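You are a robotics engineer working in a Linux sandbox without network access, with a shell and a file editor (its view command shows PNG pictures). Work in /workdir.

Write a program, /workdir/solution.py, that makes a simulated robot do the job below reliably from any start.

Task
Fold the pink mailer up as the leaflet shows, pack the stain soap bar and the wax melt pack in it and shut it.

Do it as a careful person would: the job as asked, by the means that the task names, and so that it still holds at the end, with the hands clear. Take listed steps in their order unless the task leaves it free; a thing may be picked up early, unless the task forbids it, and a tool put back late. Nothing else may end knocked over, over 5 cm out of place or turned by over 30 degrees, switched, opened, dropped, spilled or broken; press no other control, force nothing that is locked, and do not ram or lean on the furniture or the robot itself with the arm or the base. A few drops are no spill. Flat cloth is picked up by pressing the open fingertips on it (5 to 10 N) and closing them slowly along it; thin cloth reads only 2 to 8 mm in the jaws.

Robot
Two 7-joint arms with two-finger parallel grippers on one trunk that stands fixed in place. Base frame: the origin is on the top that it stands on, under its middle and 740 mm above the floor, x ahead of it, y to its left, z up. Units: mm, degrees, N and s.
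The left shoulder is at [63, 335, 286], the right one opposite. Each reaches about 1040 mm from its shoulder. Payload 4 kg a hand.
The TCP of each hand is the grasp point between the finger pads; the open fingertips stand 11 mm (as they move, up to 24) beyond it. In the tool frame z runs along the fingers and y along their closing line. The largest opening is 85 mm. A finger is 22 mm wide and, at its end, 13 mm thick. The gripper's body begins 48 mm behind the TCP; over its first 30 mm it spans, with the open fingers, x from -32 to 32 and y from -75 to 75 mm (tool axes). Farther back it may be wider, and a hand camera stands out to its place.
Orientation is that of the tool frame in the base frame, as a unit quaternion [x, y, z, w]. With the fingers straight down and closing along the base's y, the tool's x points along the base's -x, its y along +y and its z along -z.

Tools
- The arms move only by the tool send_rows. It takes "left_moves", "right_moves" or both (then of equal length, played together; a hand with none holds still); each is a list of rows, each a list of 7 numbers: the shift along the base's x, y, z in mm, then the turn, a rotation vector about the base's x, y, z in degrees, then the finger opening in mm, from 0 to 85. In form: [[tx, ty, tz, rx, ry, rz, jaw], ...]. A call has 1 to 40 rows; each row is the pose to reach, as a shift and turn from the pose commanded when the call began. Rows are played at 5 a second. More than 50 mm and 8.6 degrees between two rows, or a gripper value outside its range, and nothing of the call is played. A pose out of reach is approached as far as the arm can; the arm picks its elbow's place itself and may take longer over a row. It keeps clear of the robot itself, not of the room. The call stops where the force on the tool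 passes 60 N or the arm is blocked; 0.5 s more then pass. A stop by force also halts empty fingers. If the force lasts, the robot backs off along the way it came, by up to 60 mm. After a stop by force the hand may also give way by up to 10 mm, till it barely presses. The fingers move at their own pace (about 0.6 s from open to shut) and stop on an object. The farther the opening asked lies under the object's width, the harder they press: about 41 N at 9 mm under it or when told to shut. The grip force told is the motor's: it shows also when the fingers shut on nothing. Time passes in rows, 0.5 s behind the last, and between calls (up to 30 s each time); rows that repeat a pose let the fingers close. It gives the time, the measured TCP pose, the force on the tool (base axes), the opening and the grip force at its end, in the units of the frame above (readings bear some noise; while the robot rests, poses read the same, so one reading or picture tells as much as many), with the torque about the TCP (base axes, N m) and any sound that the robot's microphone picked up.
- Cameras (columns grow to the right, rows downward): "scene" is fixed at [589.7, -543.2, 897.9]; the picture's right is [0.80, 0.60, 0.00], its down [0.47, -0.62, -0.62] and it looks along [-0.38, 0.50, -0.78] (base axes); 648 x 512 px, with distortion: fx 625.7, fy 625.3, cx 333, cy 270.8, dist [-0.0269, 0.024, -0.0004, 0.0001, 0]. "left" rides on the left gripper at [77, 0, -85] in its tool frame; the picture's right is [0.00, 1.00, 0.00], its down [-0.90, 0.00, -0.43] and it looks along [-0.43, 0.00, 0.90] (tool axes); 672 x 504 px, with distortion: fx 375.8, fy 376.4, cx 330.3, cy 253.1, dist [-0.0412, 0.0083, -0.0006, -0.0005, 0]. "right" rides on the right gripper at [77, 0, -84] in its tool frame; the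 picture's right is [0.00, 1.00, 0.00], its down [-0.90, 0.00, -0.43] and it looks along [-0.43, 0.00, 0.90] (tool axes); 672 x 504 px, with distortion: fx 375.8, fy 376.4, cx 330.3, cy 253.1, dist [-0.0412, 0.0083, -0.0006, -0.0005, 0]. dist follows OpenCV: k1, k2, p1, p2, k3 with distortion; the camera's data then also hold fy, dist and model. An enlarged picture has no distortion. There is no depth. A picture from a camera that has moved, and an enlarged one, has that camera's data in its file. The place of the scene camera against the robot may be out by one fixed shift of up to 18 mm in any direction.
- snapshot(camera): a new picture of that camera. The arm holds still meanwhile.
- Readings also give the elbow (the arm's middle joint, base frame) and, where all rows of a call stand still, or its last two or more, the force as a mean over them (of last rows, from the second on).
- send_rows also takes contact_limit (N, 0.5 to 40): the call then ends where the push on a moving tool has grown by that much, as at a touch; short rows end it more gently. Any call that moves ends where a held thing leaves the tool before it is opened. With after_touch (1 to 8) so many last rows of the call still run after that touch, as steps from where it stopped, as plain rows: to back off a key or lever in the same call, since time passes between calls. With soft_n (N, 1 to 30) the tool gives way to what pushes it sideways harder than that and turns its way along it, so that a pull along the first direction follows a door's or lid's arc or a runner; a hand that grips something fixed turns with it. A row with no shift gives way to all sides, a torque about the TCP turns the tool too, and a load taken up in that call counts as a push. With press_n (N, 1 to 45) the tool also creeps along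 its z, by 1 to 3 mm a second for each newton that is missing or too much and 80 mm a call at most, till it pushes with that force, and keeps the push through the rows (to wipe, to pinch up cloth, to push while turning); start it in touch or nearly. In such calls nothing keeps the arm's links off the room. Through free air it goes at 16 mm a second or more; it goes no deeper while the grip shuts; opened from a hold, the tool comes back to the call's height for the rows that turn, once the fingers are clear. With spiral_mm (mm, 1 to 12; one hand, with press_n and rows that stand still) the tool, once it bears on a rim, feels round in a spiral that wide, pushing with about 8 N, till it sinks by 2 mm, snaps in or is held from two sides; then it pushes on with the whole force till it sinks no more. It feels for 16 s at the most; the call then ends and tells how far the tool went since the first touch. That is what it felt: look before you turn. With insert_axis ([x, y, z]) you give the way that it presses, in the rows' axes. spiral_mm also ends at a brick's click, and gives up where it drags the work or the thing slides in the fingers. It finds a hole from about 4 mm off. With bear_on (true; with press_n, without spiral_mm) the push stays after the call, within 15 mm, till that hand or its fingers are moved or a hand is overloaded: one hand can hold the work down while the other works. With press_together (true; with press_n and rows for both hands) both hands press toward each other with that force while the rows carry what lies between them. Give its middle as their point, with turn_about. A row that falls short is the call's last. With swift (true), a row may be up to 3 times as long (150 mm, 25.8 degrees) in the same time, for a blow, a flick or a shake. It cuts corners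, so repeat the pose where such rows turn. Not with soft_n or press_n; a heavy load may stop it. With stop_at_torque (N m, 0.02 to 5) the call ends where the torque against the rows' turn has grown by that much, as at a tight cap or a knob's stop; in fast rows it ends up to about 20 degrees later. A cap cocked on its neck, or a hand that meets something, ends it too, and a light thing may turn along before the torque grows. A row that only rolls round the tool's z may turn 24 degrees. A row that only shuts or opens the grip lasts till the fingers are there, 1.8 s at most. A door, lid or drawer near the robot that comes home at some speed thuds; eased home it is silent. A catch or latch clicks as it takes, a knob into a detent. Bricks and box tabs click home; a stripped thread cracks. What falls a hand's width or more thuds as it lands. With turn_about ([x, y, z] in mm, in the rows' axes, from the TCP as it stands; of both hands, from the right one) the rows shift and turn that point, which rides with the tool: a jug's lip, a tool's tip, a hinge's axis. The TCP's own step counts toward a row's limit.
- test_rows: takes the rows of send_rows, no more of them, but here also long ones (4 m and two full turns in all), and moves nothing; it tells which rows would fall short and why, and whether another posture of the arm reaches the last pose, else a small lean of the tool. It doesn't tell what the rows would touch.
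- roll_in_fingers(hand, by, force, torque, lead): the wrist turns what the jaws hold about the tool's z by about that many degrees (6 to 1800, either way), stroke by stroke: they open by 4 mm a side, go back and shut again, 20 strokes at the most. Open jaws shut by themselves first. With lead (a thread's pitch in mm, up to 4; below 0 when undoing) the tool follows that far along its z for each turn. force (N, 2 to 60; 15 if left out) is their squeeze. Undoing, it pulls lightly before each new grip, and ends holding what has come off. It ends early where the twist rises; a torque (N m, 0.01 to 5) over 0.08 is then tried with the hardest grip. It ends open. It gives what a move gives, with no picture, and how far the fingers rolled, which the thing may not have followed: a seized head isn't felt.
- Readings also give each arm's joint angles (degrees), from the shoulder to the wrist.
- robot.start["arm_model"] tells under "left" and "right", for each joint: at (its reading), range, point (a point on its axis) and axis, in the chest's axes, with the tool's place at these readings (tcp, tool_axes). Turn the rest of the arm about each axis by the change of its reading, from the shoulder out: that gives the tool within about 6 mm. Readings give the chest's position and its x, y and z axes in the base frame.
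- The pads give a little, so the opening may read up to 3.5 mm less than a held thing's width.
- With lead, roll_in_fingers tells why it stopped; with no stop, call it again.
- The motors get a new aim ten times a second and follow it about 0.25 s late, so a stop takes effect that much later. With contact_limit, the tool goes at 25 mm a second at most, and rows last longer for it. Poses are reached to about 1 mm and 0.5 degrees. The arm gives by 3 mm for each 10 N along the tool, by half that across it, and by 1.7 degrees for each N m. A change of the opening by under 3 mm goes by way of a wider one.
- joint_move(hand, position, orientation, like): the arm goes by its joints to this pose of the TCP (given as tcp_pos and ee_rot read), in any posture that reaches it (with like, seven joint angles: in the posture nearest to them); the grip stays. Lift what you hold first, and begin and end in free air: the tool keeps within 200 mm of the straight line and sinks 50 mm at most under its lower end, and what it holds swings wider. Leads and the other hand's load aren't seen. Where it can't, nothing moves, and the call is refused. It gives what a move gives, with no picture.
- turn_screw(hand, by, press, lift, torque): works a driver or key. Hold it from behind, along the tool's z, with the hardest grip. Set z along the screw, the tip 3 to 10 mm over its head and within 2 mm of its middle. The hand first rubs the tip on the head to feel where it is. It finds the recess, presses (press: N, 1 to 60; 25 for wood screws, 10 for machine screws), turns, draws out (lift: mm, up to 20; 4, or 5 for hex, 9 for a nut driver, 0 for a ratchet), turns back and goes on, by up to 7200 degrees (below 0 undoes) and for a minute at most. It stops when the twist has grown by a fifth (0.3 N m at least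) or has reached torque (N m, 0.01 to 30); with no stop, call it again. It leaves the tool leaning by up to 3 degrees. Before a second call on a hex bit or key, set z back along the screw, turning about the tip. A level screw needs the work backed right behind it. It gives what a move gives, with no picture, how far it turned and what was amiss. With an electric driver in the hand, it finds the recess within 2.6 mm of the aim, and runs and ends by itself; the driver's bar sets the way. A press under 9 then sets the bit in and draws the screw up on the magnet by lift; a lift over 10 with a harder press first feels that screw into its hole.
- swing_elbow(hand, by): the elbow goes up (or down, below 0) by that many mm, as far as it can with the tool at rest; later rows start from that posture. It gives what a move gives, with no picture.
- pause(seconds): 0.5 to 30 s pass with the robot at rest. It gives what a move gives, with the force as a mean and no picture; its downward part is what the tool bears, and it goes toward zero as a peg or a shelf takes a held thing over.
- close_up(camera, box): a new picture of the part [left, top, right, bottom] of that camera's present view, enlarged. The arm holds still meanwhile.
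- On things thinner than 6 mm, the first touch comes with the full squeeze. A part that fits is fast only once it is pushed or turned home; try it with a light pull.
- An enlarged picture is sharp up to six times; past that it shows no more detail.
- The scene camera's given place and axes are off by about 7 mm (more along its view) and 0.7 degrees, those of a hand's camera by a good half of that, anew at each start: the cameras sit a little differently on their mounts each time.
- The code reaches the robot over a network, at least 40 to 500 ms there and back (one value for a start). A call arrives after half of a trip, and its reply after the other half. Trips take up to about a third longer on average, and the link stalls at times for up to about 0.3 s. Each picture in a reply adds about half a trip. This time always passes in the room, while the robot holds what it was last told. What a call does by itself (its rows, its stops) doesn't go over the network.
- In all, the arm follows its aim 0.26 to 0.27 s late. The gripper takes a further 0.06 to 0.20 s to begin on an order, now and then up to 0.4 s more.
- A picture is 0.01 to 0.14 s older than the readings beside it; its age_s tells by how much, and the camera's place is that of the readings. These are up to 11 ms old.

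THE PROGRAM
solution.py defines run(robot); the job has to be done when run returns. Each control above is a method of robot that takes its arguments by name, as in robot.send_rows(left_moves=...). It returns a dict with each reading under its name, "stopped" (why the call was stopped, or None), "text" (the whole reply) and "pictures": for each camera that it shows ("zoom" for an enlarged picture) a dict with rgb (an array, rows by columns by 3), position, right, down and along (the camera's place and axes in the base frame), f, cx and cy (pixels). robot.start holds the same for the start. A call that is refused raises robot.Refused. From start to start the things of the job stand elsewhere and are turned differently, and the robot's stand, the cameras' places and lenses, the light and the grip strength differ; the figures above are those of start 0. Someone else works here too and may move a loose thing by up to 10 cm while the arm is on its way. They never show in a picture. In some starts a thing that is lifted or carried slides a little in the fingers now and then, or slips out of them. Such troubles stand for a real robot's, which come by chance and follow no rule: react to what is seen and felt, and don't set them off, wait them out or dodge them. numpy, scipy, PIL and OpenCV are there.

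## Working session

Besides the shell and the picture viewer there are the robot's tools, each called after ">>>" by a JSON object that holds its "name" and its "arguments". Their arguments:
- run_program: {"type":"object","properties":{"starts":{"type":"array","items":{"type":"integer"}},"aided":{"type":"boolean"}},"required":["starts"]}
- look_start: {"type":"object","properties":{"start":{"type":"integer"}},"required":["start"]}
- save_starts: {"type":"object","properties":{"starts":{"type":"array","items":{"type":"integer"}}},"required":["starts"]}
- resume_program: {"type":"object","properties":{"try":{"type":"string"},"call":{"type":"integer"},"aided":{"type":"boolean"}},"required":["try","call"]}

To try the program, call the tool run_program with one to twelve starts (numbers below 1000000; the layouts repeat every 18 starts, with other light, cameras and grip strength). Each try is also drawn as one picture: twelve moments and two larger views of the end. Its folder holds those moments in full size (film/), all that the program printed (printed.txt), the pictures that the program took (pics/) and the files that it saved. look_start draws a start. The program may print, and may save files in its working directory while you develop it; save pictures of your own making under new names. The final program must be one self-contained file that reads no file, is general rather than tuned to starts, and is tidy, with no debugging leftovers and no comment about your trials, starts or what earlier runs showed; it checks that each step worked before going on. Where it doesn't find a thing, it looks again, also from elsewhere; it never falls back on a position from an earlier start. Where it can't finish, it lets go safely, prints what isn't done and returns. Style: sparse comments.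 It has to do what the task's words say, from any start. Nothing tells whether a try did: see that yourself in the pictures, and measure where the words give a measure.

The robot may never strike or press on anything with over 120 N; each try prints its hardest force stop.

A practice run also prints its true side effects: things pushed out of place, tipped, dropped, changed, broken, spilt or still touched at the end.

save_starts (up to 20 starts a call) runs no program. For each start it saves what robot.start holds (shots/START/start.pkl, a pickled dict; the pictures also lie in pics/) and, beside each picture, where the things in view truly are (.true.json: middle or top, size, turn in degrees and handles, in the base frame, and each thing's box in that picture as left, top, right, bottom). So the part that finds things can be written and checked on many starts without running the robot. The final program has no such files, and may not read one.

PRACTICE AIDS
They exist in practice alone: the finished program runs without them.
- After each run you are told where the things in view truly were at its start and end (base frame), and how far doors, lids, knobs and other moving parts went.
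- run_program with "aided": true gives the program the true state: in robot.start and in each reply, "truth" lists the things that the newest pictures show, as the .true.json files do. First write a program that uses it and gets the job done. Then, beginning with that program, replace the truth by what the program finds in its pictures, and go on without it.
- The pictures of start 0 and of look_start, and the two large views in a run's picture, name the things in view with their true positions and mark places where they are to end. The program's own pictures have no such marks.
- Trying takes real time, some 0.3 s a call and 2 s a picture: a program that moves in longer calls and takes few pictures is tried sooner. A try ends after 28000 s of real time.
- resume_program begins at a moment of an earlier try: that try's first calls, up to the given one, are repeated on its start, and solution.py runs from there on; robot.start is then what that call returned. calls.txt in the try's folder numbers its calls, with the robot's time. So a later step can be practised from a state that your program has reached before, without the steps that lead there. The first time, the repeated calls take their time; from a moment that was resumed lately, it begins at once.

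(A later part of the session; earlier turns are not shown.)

```bash
cd /workdir && cat src/a_core.py src/c_plan.py; cat src/w_dbg.py; cat lg.sh sm.sh
```

```text
"""Folds the pink mailer, packs the soap bar and the wax melts in it and shuts it."""
import re
from functools import cache
from itertools import product

import cv2
import numpy as np
from scipy import ndimage
from scipy.spatial import cKDTree
from scipy.spatial.transform import Rotation

HANDS = ("left", "right")
SIGN, OTHER = {"left": 1, "right": -1}, {"left": "right", "right": "left"}
SHOULDER = {h: np.array([62.0, 332.0 * SIGN[h], 286.0]) for h in HANDS}
UPPER_ARM, FOREARM, HAND = 420.8, 314.4, 309.5
NEAREST, FARTHEST = 245, 710
UP = np.array([0.0, 0.0, 1.0])


class Failed(Exception):
    pass


def require(condition, otherwise):
    if not condition:
        raise Failed(otherwise)


# ---------------------------------------------------------------- geometry
# A pose is (position, rotation, opening). Most functions also take arrays of them.

def wrap(a):
    return (a + 180.0) % 360.0 - 180.0


def cos(a):
    return np.cos(np.radians(a))


def sin(a):
    return np.sin(np.radians(a))


def acos(x):
    return np.degrees(np.arccos(np.clip(x, -1, 1)))


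def norm(v):
    return np.linalg.norm(v, axis=-1)


def vec(*parts):
    return np.stack(np.broadcast_arrays(*parts), -1).astype(float)


def bearing(v):
    v = np.asarray(v)
    return np.degrees(np.arctan2(v[..., 1], v[..., 0]))


def apply(R, v):
    return np.einsum("...ij,...j->...i", R, v)


def inverse(R):
    return np.swapaxes(R, -1, -2)


def turn(vector):
    v = np.radians(vector)
    K, half_turns = np.cross(np.eye(3), v[..., None, :]), norm(v)[..., None, None] / np.pi
    return np.eye(3) + np.sinc(half_turns) * K + np.sinc(half_turns / 2) ** 2 / 2 * K @ K


def turn_of(matrix):
    return Rotation.from_matrix(matrix).as_rotvec(degrees=True)


def rotz(a):
    return turn(vec(0, 0, a))


def tip_depth(jaw):
    """How far the fingertips stand beyond the TCP at this opening."""
    return 11 + 0.942 * (np.sqrt(57.15 ** 2 - (jaw / 2 - 5) ** 2) - 43.13)


def orient(heading, lean=(0, 0)):
    """A hand pointing down, its camera toward heading, its wrist leaning by lean (degrees along x and y)."""
    return turn(vec(-lean[1], lean[0], 0)) @ rotz(heading) @ np.diag([1.0, -1.0, -1.0])


def heading_and_lean(R):
    up = -R[:, 2]
    lean = up[:2] * acos(up[2]) / max(norm(up[:2]), 1e-9)
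    return -bearing(orient(0, lean).T @ R[:, 0]), lean


def tip(x, y, z, heading=-90, lean=(0, 0), jaw=0, shift=(0, 0)):
    """The pose that puts the middle between the fingertips, or the spot shift away from it, at this point."""
    spot = apply(turn(vec(-lean[1], lean[0], 0)), vec(*shift, -tip_depth(jaw)))
    p, R = np.broadcast_arrays((vec(x, y, z) - spot)[..., None], orient(heading, lean))
    return p[..., 0], R, jaw


def raised(pose, by):
    return pose[0] + vec(0, 0, by), pose[1], pose[2]


def opened(pose, jaw):
    return pose[0], pose[1], jaw


def swung(pose, point, vector):
    R = turn(vector)
    return point + apply(R, pose[0] - point), R @ pose[1], pose[2]


def stacked(poses):
    return tuple(np.array(part, float) for part in zip(*poses))


def unstacked(poses):
    return list(zip(poses[0], poses[1], np.broadcast_to(poses[2], len(poses[0]))))


def columns(points):
    """The coordinates of many points one by one, each with a further axis to spread along."""
    return np.moveaxis(np.asarray(points, float), -1, 0)[..., None]


def grid(*ranges):
    return np.array(list(product(*ranges)), float)


def search(cost, starts, spread, rounds=12, count=60):
    """A point where cost, which takes many points at once, is low, and its cost. It sets out from the best of the starts."""
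    chance, starts = np.random.default_rng(0), np.atleast_2d(starts).astype(float)
    costs = np.concatenate([cost(starts[k:k + 200]) for k in range(0, len(starts), 200)])
    best, least, share = starts[costs.argmin()], costs.min(), max(0.3, 2 / max(np.count_nonzero(spread), 1))
    for scale in np.geomspace(1, 0.08, rounds):
        steps = scale * np.asarray(spread) * chance.normal(size=(count, len(best))) * (chance.random((count, len(best))) < share)
        steps = np.cumsum(steps[np.argsort(cost(best + steps))[:4]], 0)
        costs = cost(best + steps)
        if costs.min() < least:
            best, least = best + steps[costs.argmin()], costs.min()
    return best, least


class Frame:
    """A place on the table. For the mailer u runs along its floor and v toward its lid."""

    def __init__(self, x, y, yaw):
        self.origin, self.yaw, self.axes = vec(x, y, 0), yaw, rotz(yaw)

    def world(self, points):
        return apply(self.axes, points) + self.origin

    def local(self, points):
        return apply(inverse(self.axes), points - self.origin)

    def place(self, pose, side=1):
        """A pose given in this frame, in the base frame; side -1 mirrors it from +u to -u."""
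        return self.world(pose[0] * [side, 1, 1]), self.axes * [side, 1, 1] @ pose[1] * [1, side, 1], pose[2]

    def seen_from(self, pose, side=1):
        return self.local(pose[0]) * [side, 1, 1], inverse(self.axes * [side, 1, 1]) @ pose[1] * [1, side, 1], pose[2]


# ---------------------------------------------------------------- the robot's body
# Bodies are covered with balls: (centres, radii).

def wrist(hand, pose):
    return pose[0] - HAND * pose[1][..., 2] - SHOULDER[hand]


def posture(hand, pose):
    """The joint angles of this pose with the elbow straight up."""
    def corner(a, b, c):
        return acos((a * a + b * b - c * c) / (2 * a * b))

    w, s = wrist(hand, pose), SIGN[hand]
    q2, q4 = acos(w[..., 2] / norm(w)) - corner(UPPER_ARM, norm(w), FOREARM), 180 - corner(UPPER_ARM, FOREARM, norm(w))
    M = inverse(rotz(bearing(w)) @ turn(vec(0, q2 + q4, 0))) @ pose[1]
    way = np.where(M[..., 0, 2] > -np.abs(M[..., 1, 2]), 1, -1)
    q5, q6 = bearing(way[..., None] * M[..., 2]), way * acos(M[..., 2, 2])
    q7 = bearing(-apply(inverse(rotz(q5) @ turn(vec(0, q6, 0))), M[..., 0]))
    return vec(-s * bearing(w), q2, 0, q4, s * q5, q6, s * q7)


def rod(a, b, radius, count):
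    a, b = np.asarray(a, float)[..., None, :], np.asarray(b, float)[..., None, :]
    return a + (b - a) * np.linspace(0, 1, count)[:, None], np.full(count, float(radius))


def joined(*bodies):
    return np.concatenate([body[0] for body in bodies], -2), np.concatenate([body[1] for body in bodies])


def hand_balls(pose):
    p, R, jaw = pose
    depth = tip_depth(jaw)
    balls = [(0, s * y, z, r) for s in (1, -1)
             for y, z, r in ((jaw / 2 + 6, depth - 10, 13), (jaw / 2 + 12, depth - 38, 20), (jaw / 6 + 42, -60, 26))]
    balls += [(0, 0, -85, 48), (-45, 0, -96, 28), (77, 0, -87, 28), (63, 25, -137, 28), (63, -25, -137, 28)]
    balls += [(0, 0, z, 48) for z in (-140, -195, -250, -310)]
    centres = np.stack(np.broadcast_arrays(*[vec(*ball[:3]) for ball in balls]), -2)
    return p[..., None, :] + centres @ inverse(R), np.array([ball[3] for ball in balls], float)


def upright_elbow(hand, pose):
    q2, way = posture(hand, pose)[..., 1], bearing(wrist(hand, pose))
    return SHOULDER[hand] + UPPER_ARM * vec(sin(q2) * cos(way), sin(q2) * sin(way), cos(q2))


def arm_balls(hand, pose, elbow=None):
    """The hand and its arm, the shoulder last."""
    elbow = upright_elbow(hand, pose) if elbow is None else elbow
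    return joined(hand_balls(pose), rod(SHOULDER[hand] + wrist(hand, pose), elbow, 48, 6), rod(elbow, SHOULDER[hand], 50, 8))


STAND = joined(rod((-8, -12, 70), (-180, 5, 800), 22, 26), rod((0, 0, 0), (0, 0, 30), 45, 2), rod((35, -15, 90), (-85, -15, 90), 32, 5),
               *[rod(SHOULDER[h] * [1, 1, 0], SHOULDER[h], 50, 8) for h in HANDS])


def gap(a, b):
    """The least distance between each of the bodies a and the body b."""
    points, least = np.float32(a[0]).reshape(-1, 3), np.full(a[0].shape[:-1], 1e3)
    for radius in np.unique(b[1]):
        distance = cKDTree(b[0][b[1] == radius]).query(points, distance_upper_bound=radius + 120)[0]
        least = np.minimum(least, distance.reshape(least.shape) - radius)
    return (least - a[1]).min(-1)


def thinned(body, spacing=18):
    """One body made of all the balls of many, without those that nearly coincide."""
    centres, radii = body[0].reshape(-1, 3), np.broadcast_to(body[1], body[0].shape[:-1]).ravel()
    keep = np.unique(np.c_[centres / np.maximum(spacing, radii * 0.6)[:, None], radii].round(), axis=0, return_index=True)[1]
    return centres[keep], radii[keep]


def reachable(hand, pose):
    """The pose, leaning by up to five degrees about its fingertips where the wrist would be too near or too far."""
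    w, along = wrist(hand, pose), pose[1][..., 2]
    axis, missing = np.cross(w / norm(w)[..., None], along), np.clip(norm(w), NEAREST, FARTHEST) - norm(w)
    angle = np.clip(np.degrees(missing / (HAND + 20) / norm(axis)), -5, 5)
    return swung(pose, pose[0] + along * tip_depth(np.asarray(pose[2]))[..., None], axis * (angle / norm(axis))[..., None])


def leeway(hand, pose):
    """Roughly how many mm this pose lies within what the arm can reach."""
    d, q = norm(wrist(hand, pose)), np.abs(posture(hand, pose))
    return np.minimum.reduce([13 + np.minimum(d - NEAREST, FARTHEST - d) / 2, 2 * (172 - q[..., 6]), 3 * (116 - q[..., 5])])


# ---------------------------------------------------------------- moving

class Arms:
    """Moves of the two hands through poses in the base frame."""

    def __init__(self, robot):
        self.robot, self.state = robot, robot.start
        self.aim = {h: opened(self.pose(h), float(round(self.pose(h)[2]))) for h in HANDS}
        self.heard = ""

    def call(self, name, **args):
        reply = getattr(self.robot, name)(**args)
        if "left_tcp_pos" in reply:
            self.state = reply
        self.heard += " ".join(re.findall(r"heard:.*", reply["text"]))
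        return reply

    def pose(self, hand):
        R = Rotation.from_quat(self.state[hand + "_ee_rot"]).as_matrix()
        return np.array(self.state[hand + "_tcp_pos"], float), R, float(np.clip(self.state[hand + "_grip_width"], 0, 85))

    def force(self, hand):
        return np.array(self.state.get(hand + "_mean force", self.state[hand + "_wrist_force"]), float)

    def rows(self, paths, step, rest=0):
        rows = {}
        for hand, poses in paths.items():
            rows[hand], (p0, R0, _) = [], self.aim[hand]
            for p1, R1, jaw in poses:
                twist = turn_of(R1 @ R0.T)
                n = int(np.ceil(max(norm(p1 - p0) / step, norm(twist) / 8.4, 1) - 1e-6))
                rows[hand] += [(p0 + (p1 - p0) * k / n, turn(twist * k / n) @ R0, jaw) for k in range(1, n + 1)]
                p0, R0 = p1, R1
        count = max(map(len, rows.values())) + rest
        return {h: r + r[-1:] * (count - len(r)) for h, r in rows.items()}

    def relative(self, hand, rows):
        p0, R0, _ = self.aim[hand]
        return [[*map(float, p - p0), *map(float, turn_of(R @ R0.T)), float(jaw)] for p, R, jaw in rows]

    def go(self, paths, step=25.0, rest=0, carrying=False, **options):
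        """Plays the paths (hand: poses); gives why they were cut short, or None."""
        rows, restarts = self.rows(paths, step, rest), 0
        while any(rows.values()):
            reply = self.call("send_rows", **{h + "_moves": self.relative(h, r[:40]) for h, r in rows.items()}, **options)
            short = [float(x) for pair in re.findall(r"short by ([\d.]+) mm and ([\d.]+) deg", reply["text"]) for x in pair]
            trouble = reply["stopped"] or ("out of reach" if max(short, default=0) > 5 else None)
            for h, r in rows.items():
                unsure = trouble or "press_n" in options or h + " hand out of reach" in reply["text"]
                self.aim[h] = opened(self.pose(h), r[:40][-1][2]) if unsure else r[:40][-1]
            if reply["stopped"]:
                self.aim = {h: opened(self.pose(h), self.aim[h][2]) for h in HANDS}
            row = re.search(r"stopped in row (\d+)", reply["text"])
            if not trouble:
                rows = self.rows({h: r[40:] for h, r in rows.items()}, step + 1)
            elif row and "left the tool" in reply["text"] and not carrying and restarts < 6:
                # Card that springs away from a finger is reported as a lost hold.
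                rows, restarts = self.rows({h: r[int(row[1]) - 1:] for h, r in rows.items()}, step + 1), restarts + 1
            else:
                return trouble
        return None

    def body(self, hand):
        return arm_balls(hand, self.pose(hand), np.array(self.state[hand + "_elbow"], float))

    def tidy(self, hand):
        """Brings an elbow that has swung aside back up."""
        if norm(upright_elbow(hand, self.pose(hand)) - self.state[hand + "_elbow"]) > 70:
            try:
                self.call("swing_elbow", hand=hand, by=300)
            except self.robot.Refused:
                return
            self.aim[hand] = opened(self.pose(hand), self.aim[hand][2])
# ---------------------------------------------------------------- planning

CELL, CORNER, CELLS = 12, np.array([-400, -1000, 0]), (125, 167, 70)
NOTHING = np.zeros((0, 3)), np.zeros(0)


def squeeze(spare, wanted=20):
    """A cost that begins where less than wanted is to spare."""
    return np.maximum(wanted - spare, 0) ** 2


def counted(points):
    cells = np.int32(np.round((points - CORNER) / CELL))
    cells = cells[((cells >= 0) & (cells < CELLS)).all(1)]
    return np.bincount(np.ravel_multi_index(cells.T, CELLS), minlength=np.prod(CELLS)).reshape(CELLS)


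def depth_in(mask):
    return np.float32(CELL * np.where(mask, ndimage.distance_transform_edt(mask) - 0.5, 0.5 - ndimage.distance_transform_edt(~mask)))


def hull(mask):
    return cv2.fillConvexPoly(np.zeros(mask.shape, np.uint8), cv2.convexHull(np.int32(np.argwhere(mask)[:, ::-1])), 1) > 0


@cache
def stand_field():
    x, y, z = [np.float32(low + CELL * np.arange(n)) for low, n in zip(CORNER, CELLS)]
    field = np.full(CELLS, np.float32(1e3))
    for a, b, c, radius in np.float32(np.c_[STAND]):
        field = np.minimum(field, np.sqrt((x[:, None, None] - a) ** 2 + (y[:, None] - b) ** 2 + (z - c) ** 2) - radius)
    # Flat card slides under the robot's feet.
    return np.where(z < 20, np.maximum(field, 14), field)


class Room:
    """Distances from the table's edge and from all that stands fixed. What was not seen to be free counts as taken."""

    def __init__(self, clouds, visited, loose=NOTHING):
        """clouds: the stereo points, each lot with its camera's place; visited: where the arms were; loose: the things of the job."""
        def cover(points, margin=0):
            mask = counted(points * [1, 1, 0])[..., 0] > 0
            return ndimage.distance_transform_edt(~mask) * CELL <= margin if mask.any() else mask

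        points = np.concatenate([cloud for cloud, _ in clouds])
        floor = np.concatenate([(eye + (p - eye) * (eye[2] / (eye[2] - p[:, 2:])))[np.abs(p[:, 2] + 740) < 70] for p, eye in clouds])
        table = ndimage.binary_opening(cover(points[np.abs(points[:, 2]) < 12]) & ~cover(loose[0], 15), iterations=2)
< truncated lines 376-450 >
..., 160), (min(ends, 0), 280)):
            if spare(detour).min() < wanted:
                sides = np.array([-1, -0.45, 0, 0.45, 1]) * far
                detour = search(cost, [detour, *grid(sides[2:], sides, sides, *[[0]] * 4)], np.full(7, far / 4), 9, 40)[0]
        path = poses(detour, paced(lambda t: poses(detour, t), 44))
        top = unstacked(reachable(hand, path))
        return [opened(top[0], start[2]), *top[1:], goal], spare(detour).min() > min(ends, 0) - 6

    def travel(self, hand, goal, height, load=None, avoid=None, alone=False):
        """alone: the other hand is idle and makes way."""
        avoid = self.standing(load) if avoid is None else avoid
        for _ in range(2):
            self.arms.tidy(hand)
            path, free = self.route(hand, goal, height, avoid if alone else joined(avoid, self.arms.body(OTHER[hand])), load)
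            require(free, f"there was no free way for the {hand} hand")
            if alone:
                self.make_way(OTHER[hand], thinned(arm_balls(hand, stacked(path))))
            trouble = self.arms.go({hand: path}, step=46, carrying=bool(load))
            if trouble != "out of reach":
                break
        require(not trouble, f"the {hand} hand did not get to its place ({trouble})")

    def free_pose(self, hand, wish, avoid):
        """An upright pose in free air that keeps wish(x, y, z, heading, roll) low, and its cost."""
        def parts(points):
            way, out, z, roll = np.transpose(points)
            return SHOULDER[hand][0] + out * cos(way), SHOULDER[hand][1] + out * sin(way), z, way + roll, roll

        def cost(points):
            pose = tip(*parts(points)[:4])
            return (3 * squeeze(self.spare(hand, pose, avoid), 35) + 20 * squeeze(posture(hand, pose)[:, 1], 12)
                    + 3 * squeeze(points[:, 2], 150) + wish(*parts(points)))

        starts = grid(range(-120, 121, 20), range(290, 660, 60), (160, 240, 320), (-105, 0, 105))
        best, least = search(cost, starts, (10, 30, 30, 30))
        return tip(*parts(best)[:4]), least

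    def make_way(self, hand, body, avoid=None, height=150):
        """Takes this hand away if it is near this body."""
        if gap(self.arms.body(hand), body) < 20:
            p, R, _ = self.arms.aim[hand]
            body = joined(body, self.standing(), self.arms.body(OTHER[hand]))
            goal = self.free_pose(hand, lambda x, y, z, heading, roll: norm(vec(x, y, z) - p) + np.abs(wrap(heading - bearing(R[:, 0]))), body)[0]
            self.travel(hand, goal, height, avoid=avoid)

    def crowding(self, places, card, rests, avoid=NOTHING):
        """The cost of card in this shape at these places; rests are its points that must be over the table."""
        frames = Frame(*columns(places))
        body = frames.world(card[0]), card[1] - 5
        return (squeeze(np.minimum(self.room.clearance(body), gap(body, avoid)))
                + squeeze(self.room.support(frames.world(vec(*np.transpose(rests), 0))).min(-1), 35))

    def strain(self, places, poses):
        """The cost of each hand's going through these poses, given in the mailer's frame, at these places."""
        frames = Frame(*columns(places))
        return np.array([squeeze(self.spare(hand, frames.place(poses, SIGN[hand]))).max(-1) for hand in HANDS])

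    def slide(self, grips, start, goal, card, rests, avoid):
        """A way for the mailer from place to place in these grips (hand: pose in its frame), and its cost."""
        def places(detours, t):
            way = np.r_[goal[:2] - start[:2], wrap(goal[2] - start[2])] + detours[..., None, :1] * [0, 0, 360]
            bends = detours[..., None, 1:4] * sin(180 * t)[:, None] + detours[..., None, 4:] * sin(360 * t)[:, None]
            return start + way * t[:, None] + bends * [1, 1, 0.3]

        def poses(hand, path):
            return Frame(*columns(path)[..., 0]).place(grips[hand], SIGN[hand])

        def cost(detours):
            path = places(detours, np.linspace(0, 1, 18))
            costs, wound = self.crowding(path, card, rests, avoid), 0
            for hand in grips:
                costs = costs + squeeze(self.spare(hand, poses(hand, path)))
                wound = wound + (np.abs(np.diff(posture(hand, poses(hand, path))[..., 6])) > 180).sum(-1)
            return costs.mean(-1) + costs.max(-1) / 2 + 5000 * wound + norm(np.diff(path, axis=-2) * [1, 1, 3]).sum(-1) / 8

        rounds = {0, -np.sign(wrap(goal[2] - start[2])) * (abs(wrap(goal[2] - start[2])) > 90)}
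        detour, least = search(cost, grid(rounds, *[(-130, 0, 130)] * 3, *[[0]] * 3), [0] + [50] * 6, 10, 24)
        return places(detour, paced(lambda t: poses(next(iter(grips)), places(detour, t)), 24)), least
import pickle
from PIL import Image


SHORT = {"front wall": "F", "back wall": "B", "left front ear": "lfe", "right front ear": "rfe", "left back ear": "lbe", "right back ear": "rbe",
         "left outer wall": "lo", "right outer wall": "ro", "left wall top": "lt", "right wall top": "rt", "left inner wall": "li", "right inner wall": "ri",
         "left lid wing": "lw", "right lid wing": "rw", "lid": "L", "tuck flap": "T"}


class Dbg(Arms):
    def __init__(s, robot):
        s.log = open("log.txt", "w"); s.calls = RESUME["call"] if RESUME else 0; s.truth = robot.start.get("truth"); s.scene = robot.start["pictures"].get("scene") if "pictures" in robot.start else None
        s.last = {}; s.F = None
        super().__init__(robot)
    def say(s, *a):
        print(*a, file=s.log); s.log.flush()
    def call(s, name, **kw):
        r = super().call(name, **kw)
        if name != "test_rows": s.calls += 1
        if name == "swing_elbow": s.say(f"   elbow {kw['hand'][0]} t{r['clock']:.0f}", [round(a) for a in r[kw['hand'] + '_joint angles']])
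        if "truth" in r: s.truth = r["truth"]
        s.reply = r
        for l in r.get('text','').split('\n'):
            if re.search('heard', l) and 'clock' in r.get('text', ''): s.say('   SOUND', s.calls, l)
        return r
    def go(s, paths, **kw):
        t = super().go(paths, **kw); r = s.state
        F = s.frame() if s.truth else Frame(0, 0, 0)
        for h, p in paths.items():
            pos, R, _ = s.pose(h); tp = F.local(pos + R[:, 2] * tip_depth(s.pose(h)[2]))
            s.say(f"#{s.calls} t{r['clock']:.0f} {h[0]} tip{tp.round().astype(int).tolist()} e{((pos - p[-1][0]) @ F.axes).round(1).tolist()} F{(s.force(h) @ F.axes).round(1).tolist()} w{r[h+'_grip_width']} q{[round(a) for a in r[h+'_joint angles']]}".replace(", ", ","), s.changes())
        extra = [l[:170] for l in r["text"].split("\n") if not l.startswith(("left_", "right_", "clock", "chest", "stops so far", "heard")) and "joints allow" not in l and l.strip()]
        if extra: s.say("   ", extra)
        return t
    def angles(s):
        return {SHORT.get(t["name"][12:], t["name"][12:]): t["now"] for t in s.truth or [] if "now" in t}
    def changes(s):
        a = s.angles(); c = {k: v for k, v in a.items() if abs(v - s.last.get(k, 0)) > 1.5}; s.last.update(c)
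        return " ".join(f"{k}={v:.0f}" for k, v in c.items())
    def thing(s, name):
        return next((t for t in s.truth if t["name"] == name), None)
    def frame(s):
        t = {x["name"].replace("pink mailer ", ""): x for x in s.truth}
        if "pink mailer" not in t: return s.F or Frame(0, 0, 0)
        known = {"front wall": (0, -59), "back wall": (0, 59), "left outer wall": (-98, 0), "right outer wall": (98, 0)}
        c, yaw = np.array([*t["pink mailer"]["centre"][:2], 0.0]), t["pink mailer"]["yaw"]
        ax = [bearing(t[n]["axis"]) + d for n, d in (("back wall", 0), ("front wall", 180), ("left outer wall", -90), ("right outer wall", 90)) if n in t]
        if ax: yaw = yaw + 0.5 * np.mean(wrap(np.array(ax) - yaw))
        cs = [c] + [np.array([*t[n]["pivot"][:2], 0]) - rotz(yaw) @ np.array([*k, 0]) for n, k in known.items() if n in t]
        s.F = Frame(*np.mean(cs, 0)[:2], yaw)
        return s.F


import time, traceback, os
Arms, _Job = Dbg, Job
ABBR = lambda k: "".join(w[0] for w in k.split()).replace("f", "T") if k == "flap" else {"front": "F", "back": "B", "lid": "L"}.get(k) or {"l": "r", "r": "l"}[k[0]] + "".join(w[0] for w in k.split()[1:])


def _overlay(E, things, P):
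    im = P.rgb.copy()
    for thing in things:
        px = P.project(thing.outline(thing.state, P.position), E.mount(P))[0]
        for q in np.clip(px, -999, 9999): cv2.circle(im, tuple(np.int32(q)), 0, (255, 255, 255))
        e = E.edges(thing, P, 3)
        if e:
            for k, n, o in zip(e[0], e[1], e[3]): cv2.circle(im, tuple(np.int32(px[k] * 8)), 12, (0, 255, 0) if np.isfinite(o) else (0, 0, 255), -1, shift=3)
    return cv2.resize(im, (560, 420), interpolation=cv2.INTER_AREA)


class Job(_Job):
    def __init__(s, robot):
        super().__init__(robot); s.say = s.arms.say; s.count = 0; s.leaders = []; s.depth = 0; refine = s.eyes.refine; route = s.planner.route
        def logged(thing, pictures, doubt, calibrate=False):
            q, left = refine(thing, pictures, doubt, calibrate); g = s.arms; e = ""
            if g.truth and g.thing(thing.name):
                t = g.thing(thing.name); F = g.frame() if thing is s.mailer else Frame(*t["centre"][:2], t["yaw"])
                e = f"err{F.local(thing.frame.origin)[:2].round(1).tolist()} {wrap(2 * (thing.state[2] - F.yaw)) / 2:.1f} tilt{t.get('tilt')}"
            tr = g.angles() if g.truth else {}
            folds = " ".join(f"{ABBR(k)}={thing[k]:.0f}" + (f"/{tr[ABBR(k)]:.0f}" if ABBR(k) in tr else "") for k in list(thing.index)[1:] if doubt[thing.index[k]] > 5) if thing is s.mailer else ""
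            s.say(f"  == #{g.calls} {thing.colour} {thing.state[:3].round().astype(int).tolist()} q{q:.2f} s{left[:2].max():.1f} {e} {folds}".replace(", ", ","))
            cv2.imwrite(f"fit_{g.calls:03d}_{thing.colour}.jpg", np.hstack([_overlay(s.eyes, [thing], P) for P in pictures[-3:]])[..., ::-1])
            if q < 0.75 and not calibrate: pickle.dump((thing.state, doubt, s.eyes.mounts, [{k: v for k, v in vars(P).items() if k != "fields"} for P in pictures[-3:]]), open(f"bad_{g.calls:03d}.pkl", "wb"))
            return q, left
        def routed(hand, goal, height, avoid, load=None):
            t = time.process_time(); path, free = route(hand, goal, height, avoid, load); t = time.process_time() - t
            sp = s.planner.spare(hand, stacked(path[:-1]), avoid)
            if t > 0.2 or sp.min() < 0 or not free: s.say(f"   route {hand[0]} {free} spare {sp[0]:.0f} {sp.min():.0f} {sp[-1]:.0f} rows {len(path)} top {max(p[0][2] for p in path):.0f} cpu {t:.1f}")
            return path, free
        s.eyes.refine, s.planner.route = logged, routed
    def keep(s):
        d = {k: getattr(s, k) for k in ("stations", "swept")}
        d.update(states=[t.state for t in (s.mailer, *s.goods)], mounts=s.eyes.mounts, carrier=s.carrier and (s.carrier[0].name, s.carrier[1]), creased=[h.name for h in s.creased], packed=len(s.packed),
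                 holds=[(next((k for k, v in globals().items() if v is h.hold and k.endswith("_HOLD")), None), h.strain) for h in s.hands], aim=s.arms.aim)
        d.update(count=s.count, leaders=s.leaders, call=s.arms.calls)
        pickle.dump(d, open(f"state_{s.arms.calls:03d}.pkl", "wb"))
    def survey(s):
        if not RESUME: return super().survey()
        d = RESUME; s.planner.room = Room.__new__(Room); s.planner.room.edge, s.planner.room.field = np.float32(d["edge"]), np.float32(d["field"])
        for t, st in zip((s.mailer, *s.goods), d["states"]): t.state = st
        named = dict(zip(HANDS, s.hands)); s.stations, s.swept, s.eyes.mounts, s.arms.aim = d["stations"], d["swept"], d["mounts"], d["aim"]
        s.carrier, s.creased = d["carrier"] and (named[d["carrier"][0]], d["carrier"][1]), {named[h] for h in d["creased"]}
        for h, (hold, strain) in zip(s.hands, d["holds"]): h.hold, h.strain = hold and globals()[hold], strain
    def skipping(s):
        s.count += 1
        return RESUME and s.count < RESUME["count"]
    def leader(s, step, place=None):
        if s.depth or place is not None: return super().leader(step, place)
        h = s.hands[RESUME["leaders"][len(s.leaders)]] if RESUME and len(s.leaders) < len(RESUME["leaders"]) else super().leader(step)
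        s.leaders = s.leaders + [s.hands.index(h)]; return h
    def plan(s):
        if RESUME: return
        r = s.planner.room; pickle.dump((r.edge, np.float16(r.field), [t.state for t in (s.mailer, *s.goods)], s.arms.aim), open("room.pkl", "wb"))
        t = time.process_time(); super().plan()
        s.say("PLAN cpu", round(t), round(time.process_time() - t), {k: (v.round().tolist(), round(float(s.station_cost(k)([v])[0]))) for k, v in s.stations.items()})
    def let_go(s):
        s.say("LETGO", s.arms.calls, traceback.format_exc().strip().split("Failed: ")[-1][:100], re.findall(r", in (\w+)", traceback.format_exc())[2:]); super().let_go()
    def fold(s, step, folds, slack, *args):
        def logged(*a):
            s.say("######", step.__name__, [h.name for h in a], s.arms.calls); s.keep(); step(*a)
        if not s.skipping(): s.depth = 1; super().fold(logged, folds, slack, *args); s.depth = 0; s.ended(step)
    def handle(s, step, good):
        def logged(g):
            s.say("######", step.__name__, g.name, s.arms.calls); s.keep(); step(g)
        if not s.skipping(): s.depth = 1; super().handle(logged, good); s.depth = 0; s.ended(step)
    def ended(s, step):
        if step.__name__ == STOP: raise KeyboardInterrupt


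def run(robot):
    job, part = Job(robot), None
    try:
        for part in job.steps():
            pass
        print("DONE", job.arms.calls, round(job.arms.state["clock"]), "cpu", round(time.process_time())); job.say("DONE")
    except (Failed, robot.Refused) as trouble:
        job.say("FAILED", trouble); job.let_go(); print(f"Not done from {part} on: {trouble}.")
    except KeyboardInterrupt:
        job.say("STOPPED")
    except Exception:
        open("crash.txt", "w").write(traceback.format_exc()); job.say("CRASH", traceback.format_exc()[-200:], re.findall(r", in (\w+)", traceback.format_exc())); print("CRASH")


STOP = RESUME = None
#!/bin/bash
# lg.sh RUNGLOB [from-pattern] [n]
cd /workdir; D=$(ls -d runs/$1* | tail -1); echo $D
sed -n "/${2:-.}/,\$p" $D/log.txt | head -${3:-60} | sed -e "${Q:-s/ q\[[^]]*\]//}" -e 's/\.[0-9]\([],]\)/\1/g' -e 's/-0\([],]\)/0\1/g' -e 's/ e\[0,0,0\]//' -e 's/ F\[0,0,0\]//' -e 's/ tip/ /' | cut -c1-${W:-150}
#!/bin/bash
# sm.sh RUN : troubles of each start
cd /workdir; for D in $(ls -d runs/$1_* | sort -V); do echo "--- $D"; awk '/^######/{step=$2" "$3" "$NF; next} /LETGO|FAILED|CRASH|DONE|PLAN|stopped|thud|False spare|short by/ || (/ == / && ($5 ~ /q0\.[0-6]/)) {if(step){print "["step"]"; step=""}; print}' $D/log.txt | sed -e "s/[]'[]//g" -e 's/\.0,/,/g' | cut -c1-${W:-170} | head -${N:-14}; done
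```

```bash
cd /workdir; ls runs | tail -30
```

```text
068_start10
068_start4
068_start9
069_start0
069_start10
069_start4
069_start9
070_start0
070_start10
070_start9
071_start9
072_start0
072_start10
072_start9
074_start25
075_start19
075_start21
075_start24
075_start25
075_start32
076_start9
077_start14
077_start15
077_start2
077_start8
080_start8
081_start1
081_start15
081_start7
081_start8
```

```bash
cd /workdir && sed -n 38,125p src/c_plan.py
```

```text
    def __init__(self, clouds, visited, loose=NOTHING):
        """clouds: the stereo points, each lot with its camera's place; visited: where the arms were; loose: the things of the job."""
        def cover(points, margin=0):
            mask = counted(points * [1, 1, 0])[..., 0] > 0
            return ndimage.distance_transform_edt(~mask) * CELL <= margin if mask.any() else mask

        points = np.concatenate([cloud for cloud, _ in clouds])
        floor = np.concatenate([(eye + (p - eye) * (eye[2] / (eye[2] - p[:, 2:])))[np.abs(p[:, 2] + 740) < 70] for p, eye in clouds])
        table = ndimage.binary_opening(cover(points[np.abs(points[:, 2]) < 12]) & ~cover(loose[0], 15), iterations=2)
        pieces = ndimage.label(ndimage.binary_dilation(table, iterations=4) | cover(loose[0], 15))[0]
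        table = table & (pieces == np.bincount(pieces[table], minlength=1).argmax()) | cover(np.zeros((1, 3)), 45)
        self.edge = depth_in(hull(table))
        free = hull(table | ndimage.binary_opening(cover(floor, 12), iterations=2) | cover(loose[0], 40) | cover(visited[0], 90))

        solid = (counted(points[points[:, 2] > 30]) >= 3) & ~cover(loose[0], 30)[..., None]
        pieces = ndimage.label(solid, np.ones((3, 3, 3)))[0]
        solid &= np.bincount(pieces.ravel())[pieces] >= 6
        solid = np.maximum.accumulate(solid[..., ::-1], -1)[..., ::-1]
        self.field = np.minimum(depth_in(free[..., None] & ~solid) - 5, stand_field())

    def clearance(self, body):
        cells = np.moveaxis((body[0] - CORNER) / CELL, -1, 0)
        return (ndimage.map_coordinates(self.field, cells, order=1, mode="nearest") - body[1]).min(-1)

    def support(self, points):
        """How far these points lie within the table's edge."""
        return ndimage.map_coordinates(self.edge, columns((points - CORNER) / CELL)[:2], order=1, mode="nearest")[..., 0]


def paced(poses_at, length):
    """The shares of a way that cut it into even rows."""
    t = np.linspace(0, 1, 41)
    p, R, _ = poses_at(t)
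    effort = np.r_[0, np.cumsum(np.maximum(norm(np.diff(p, axis=0)) / length, norm(turn_of(R[1:] @ inverse(R[:-1]))) * 5.4 / length) + 1e-6)]
    return np.interp(np.linspace(0, effort[-1], int(effort[-1]) + 2), effort, t)


class Planner:
    """Finds places for the hands and the mailer, and ways between them, that keep clear of everything."""

    def __init__(self, arms, things):
        self.arms, self.things, self.mailer, self.room = arms, things, things[0], None

    def spare(self, hand, pose, avoid=NOTHING):
        centres, radii = arm_balls(hand, reachable(hand, pose))
        body = centres[..., :-3, :], radii[:-3]
        return np.minimum.reduce([leeway(hand, pose), self.room.clearance(body), gap(body, avoid)])

    def standing(self, *ignored):
        centres, radii = joined(NOTHING, *[thing.balls() for thing in self.things if thing not in ignored])
        return centres[centres[:, 2] > 8], radii[centres[:, 2] > 8]

    def route(self, hand, goal, height, avoid, load=None):
        """Up to this height or more, across with the wrist rolling the way its range allows, and down; and whether that is free."""
        start, q = self.arms.aim[hand], self.arms.state[hand + "_joint angles"]
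        (a0, lean0), (a1, lean1) = heading_and_lean(start[1]), heading_and_lean(goal[1])
        expected = -SIGN[hand] * (q[6] + q[4] * cos(q[5]))
        roll0, roll1 = expected + wrap(a0 - bearing(wrist(hand, start)) - expected), wrap(a1 - bearing(wrist(hand, goal)))

        def poses(detours, t):
            rise, x1, y1, x2, y2, lean_x, lean_y = columns(detours)
            (x, y, _), bow, wave = (start[0] + np.outer(t, goal[0] - start[0])).T, sin(180 * t), sin(360 * t)
            z = np.maximum(start[0][2], height + np.abs(rise)) * (1 - t) + np.maximum(goal[0][2], height + np.abs(rise)) * t
            p = vec(x + x1 * bow + x2 * wave, y + y1 * bow + y2 * wave, z)
            lean = [a + (b - a) * t + more / 6 * bow for a, b, more in zip(lean0, lean1, (lean_x, lean_y))]
            w = wrist(hand, (p, orient(0, lean)))
            outward = np.maximum(np.sqrt(np.maximum(NEAREST ** 2 - w[..., 2] ** 2, 0)) / norm(w[..., :2]) - 1, 0)
            return p + w * [1, 1, 0] * outward[..., None], orient(bearing(w) + roll0 + (roll1 - roll0) * t, lean), goal[2]

        def spare(detours):
            path = poses(detours, np.linspace(0, 1, 20))
            free = self.spare(hand, path, avoid)
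            if load:
                body = path[0][..., None, :] + np.array([(x, 0, 15) for x in (-25, 0, 25)]) @ inverse(path[1]), np.full(3, 26.0)
                free = np.minimum.reduce([free, gap(body, avoid), self.room.support(path[0]) - 15])
            return free

        def cost(detours):
            free = spare(detours)
            return (squeeze(free) + 10 * squeeze(free, 4)).mean(-1) + (detours ** 2).sum(-1) / 400

        detour = np.zeros(7)
        ends = spare(detour)[[0, -1]].min()
        for wanted, far in ((min(ends, 14) - 2, 160), (min(ends, 0), 280)):
            if spare(detour).min() < wanted:
                sides = np.array([-1, -0.45, 0, 0.45, 1]) * far
                detour = search(cost, [detour, *grid(sides[2:], sides, sides, *[[0]] * 4)], np.full(7, far / 4), 9, 40)[0]
```

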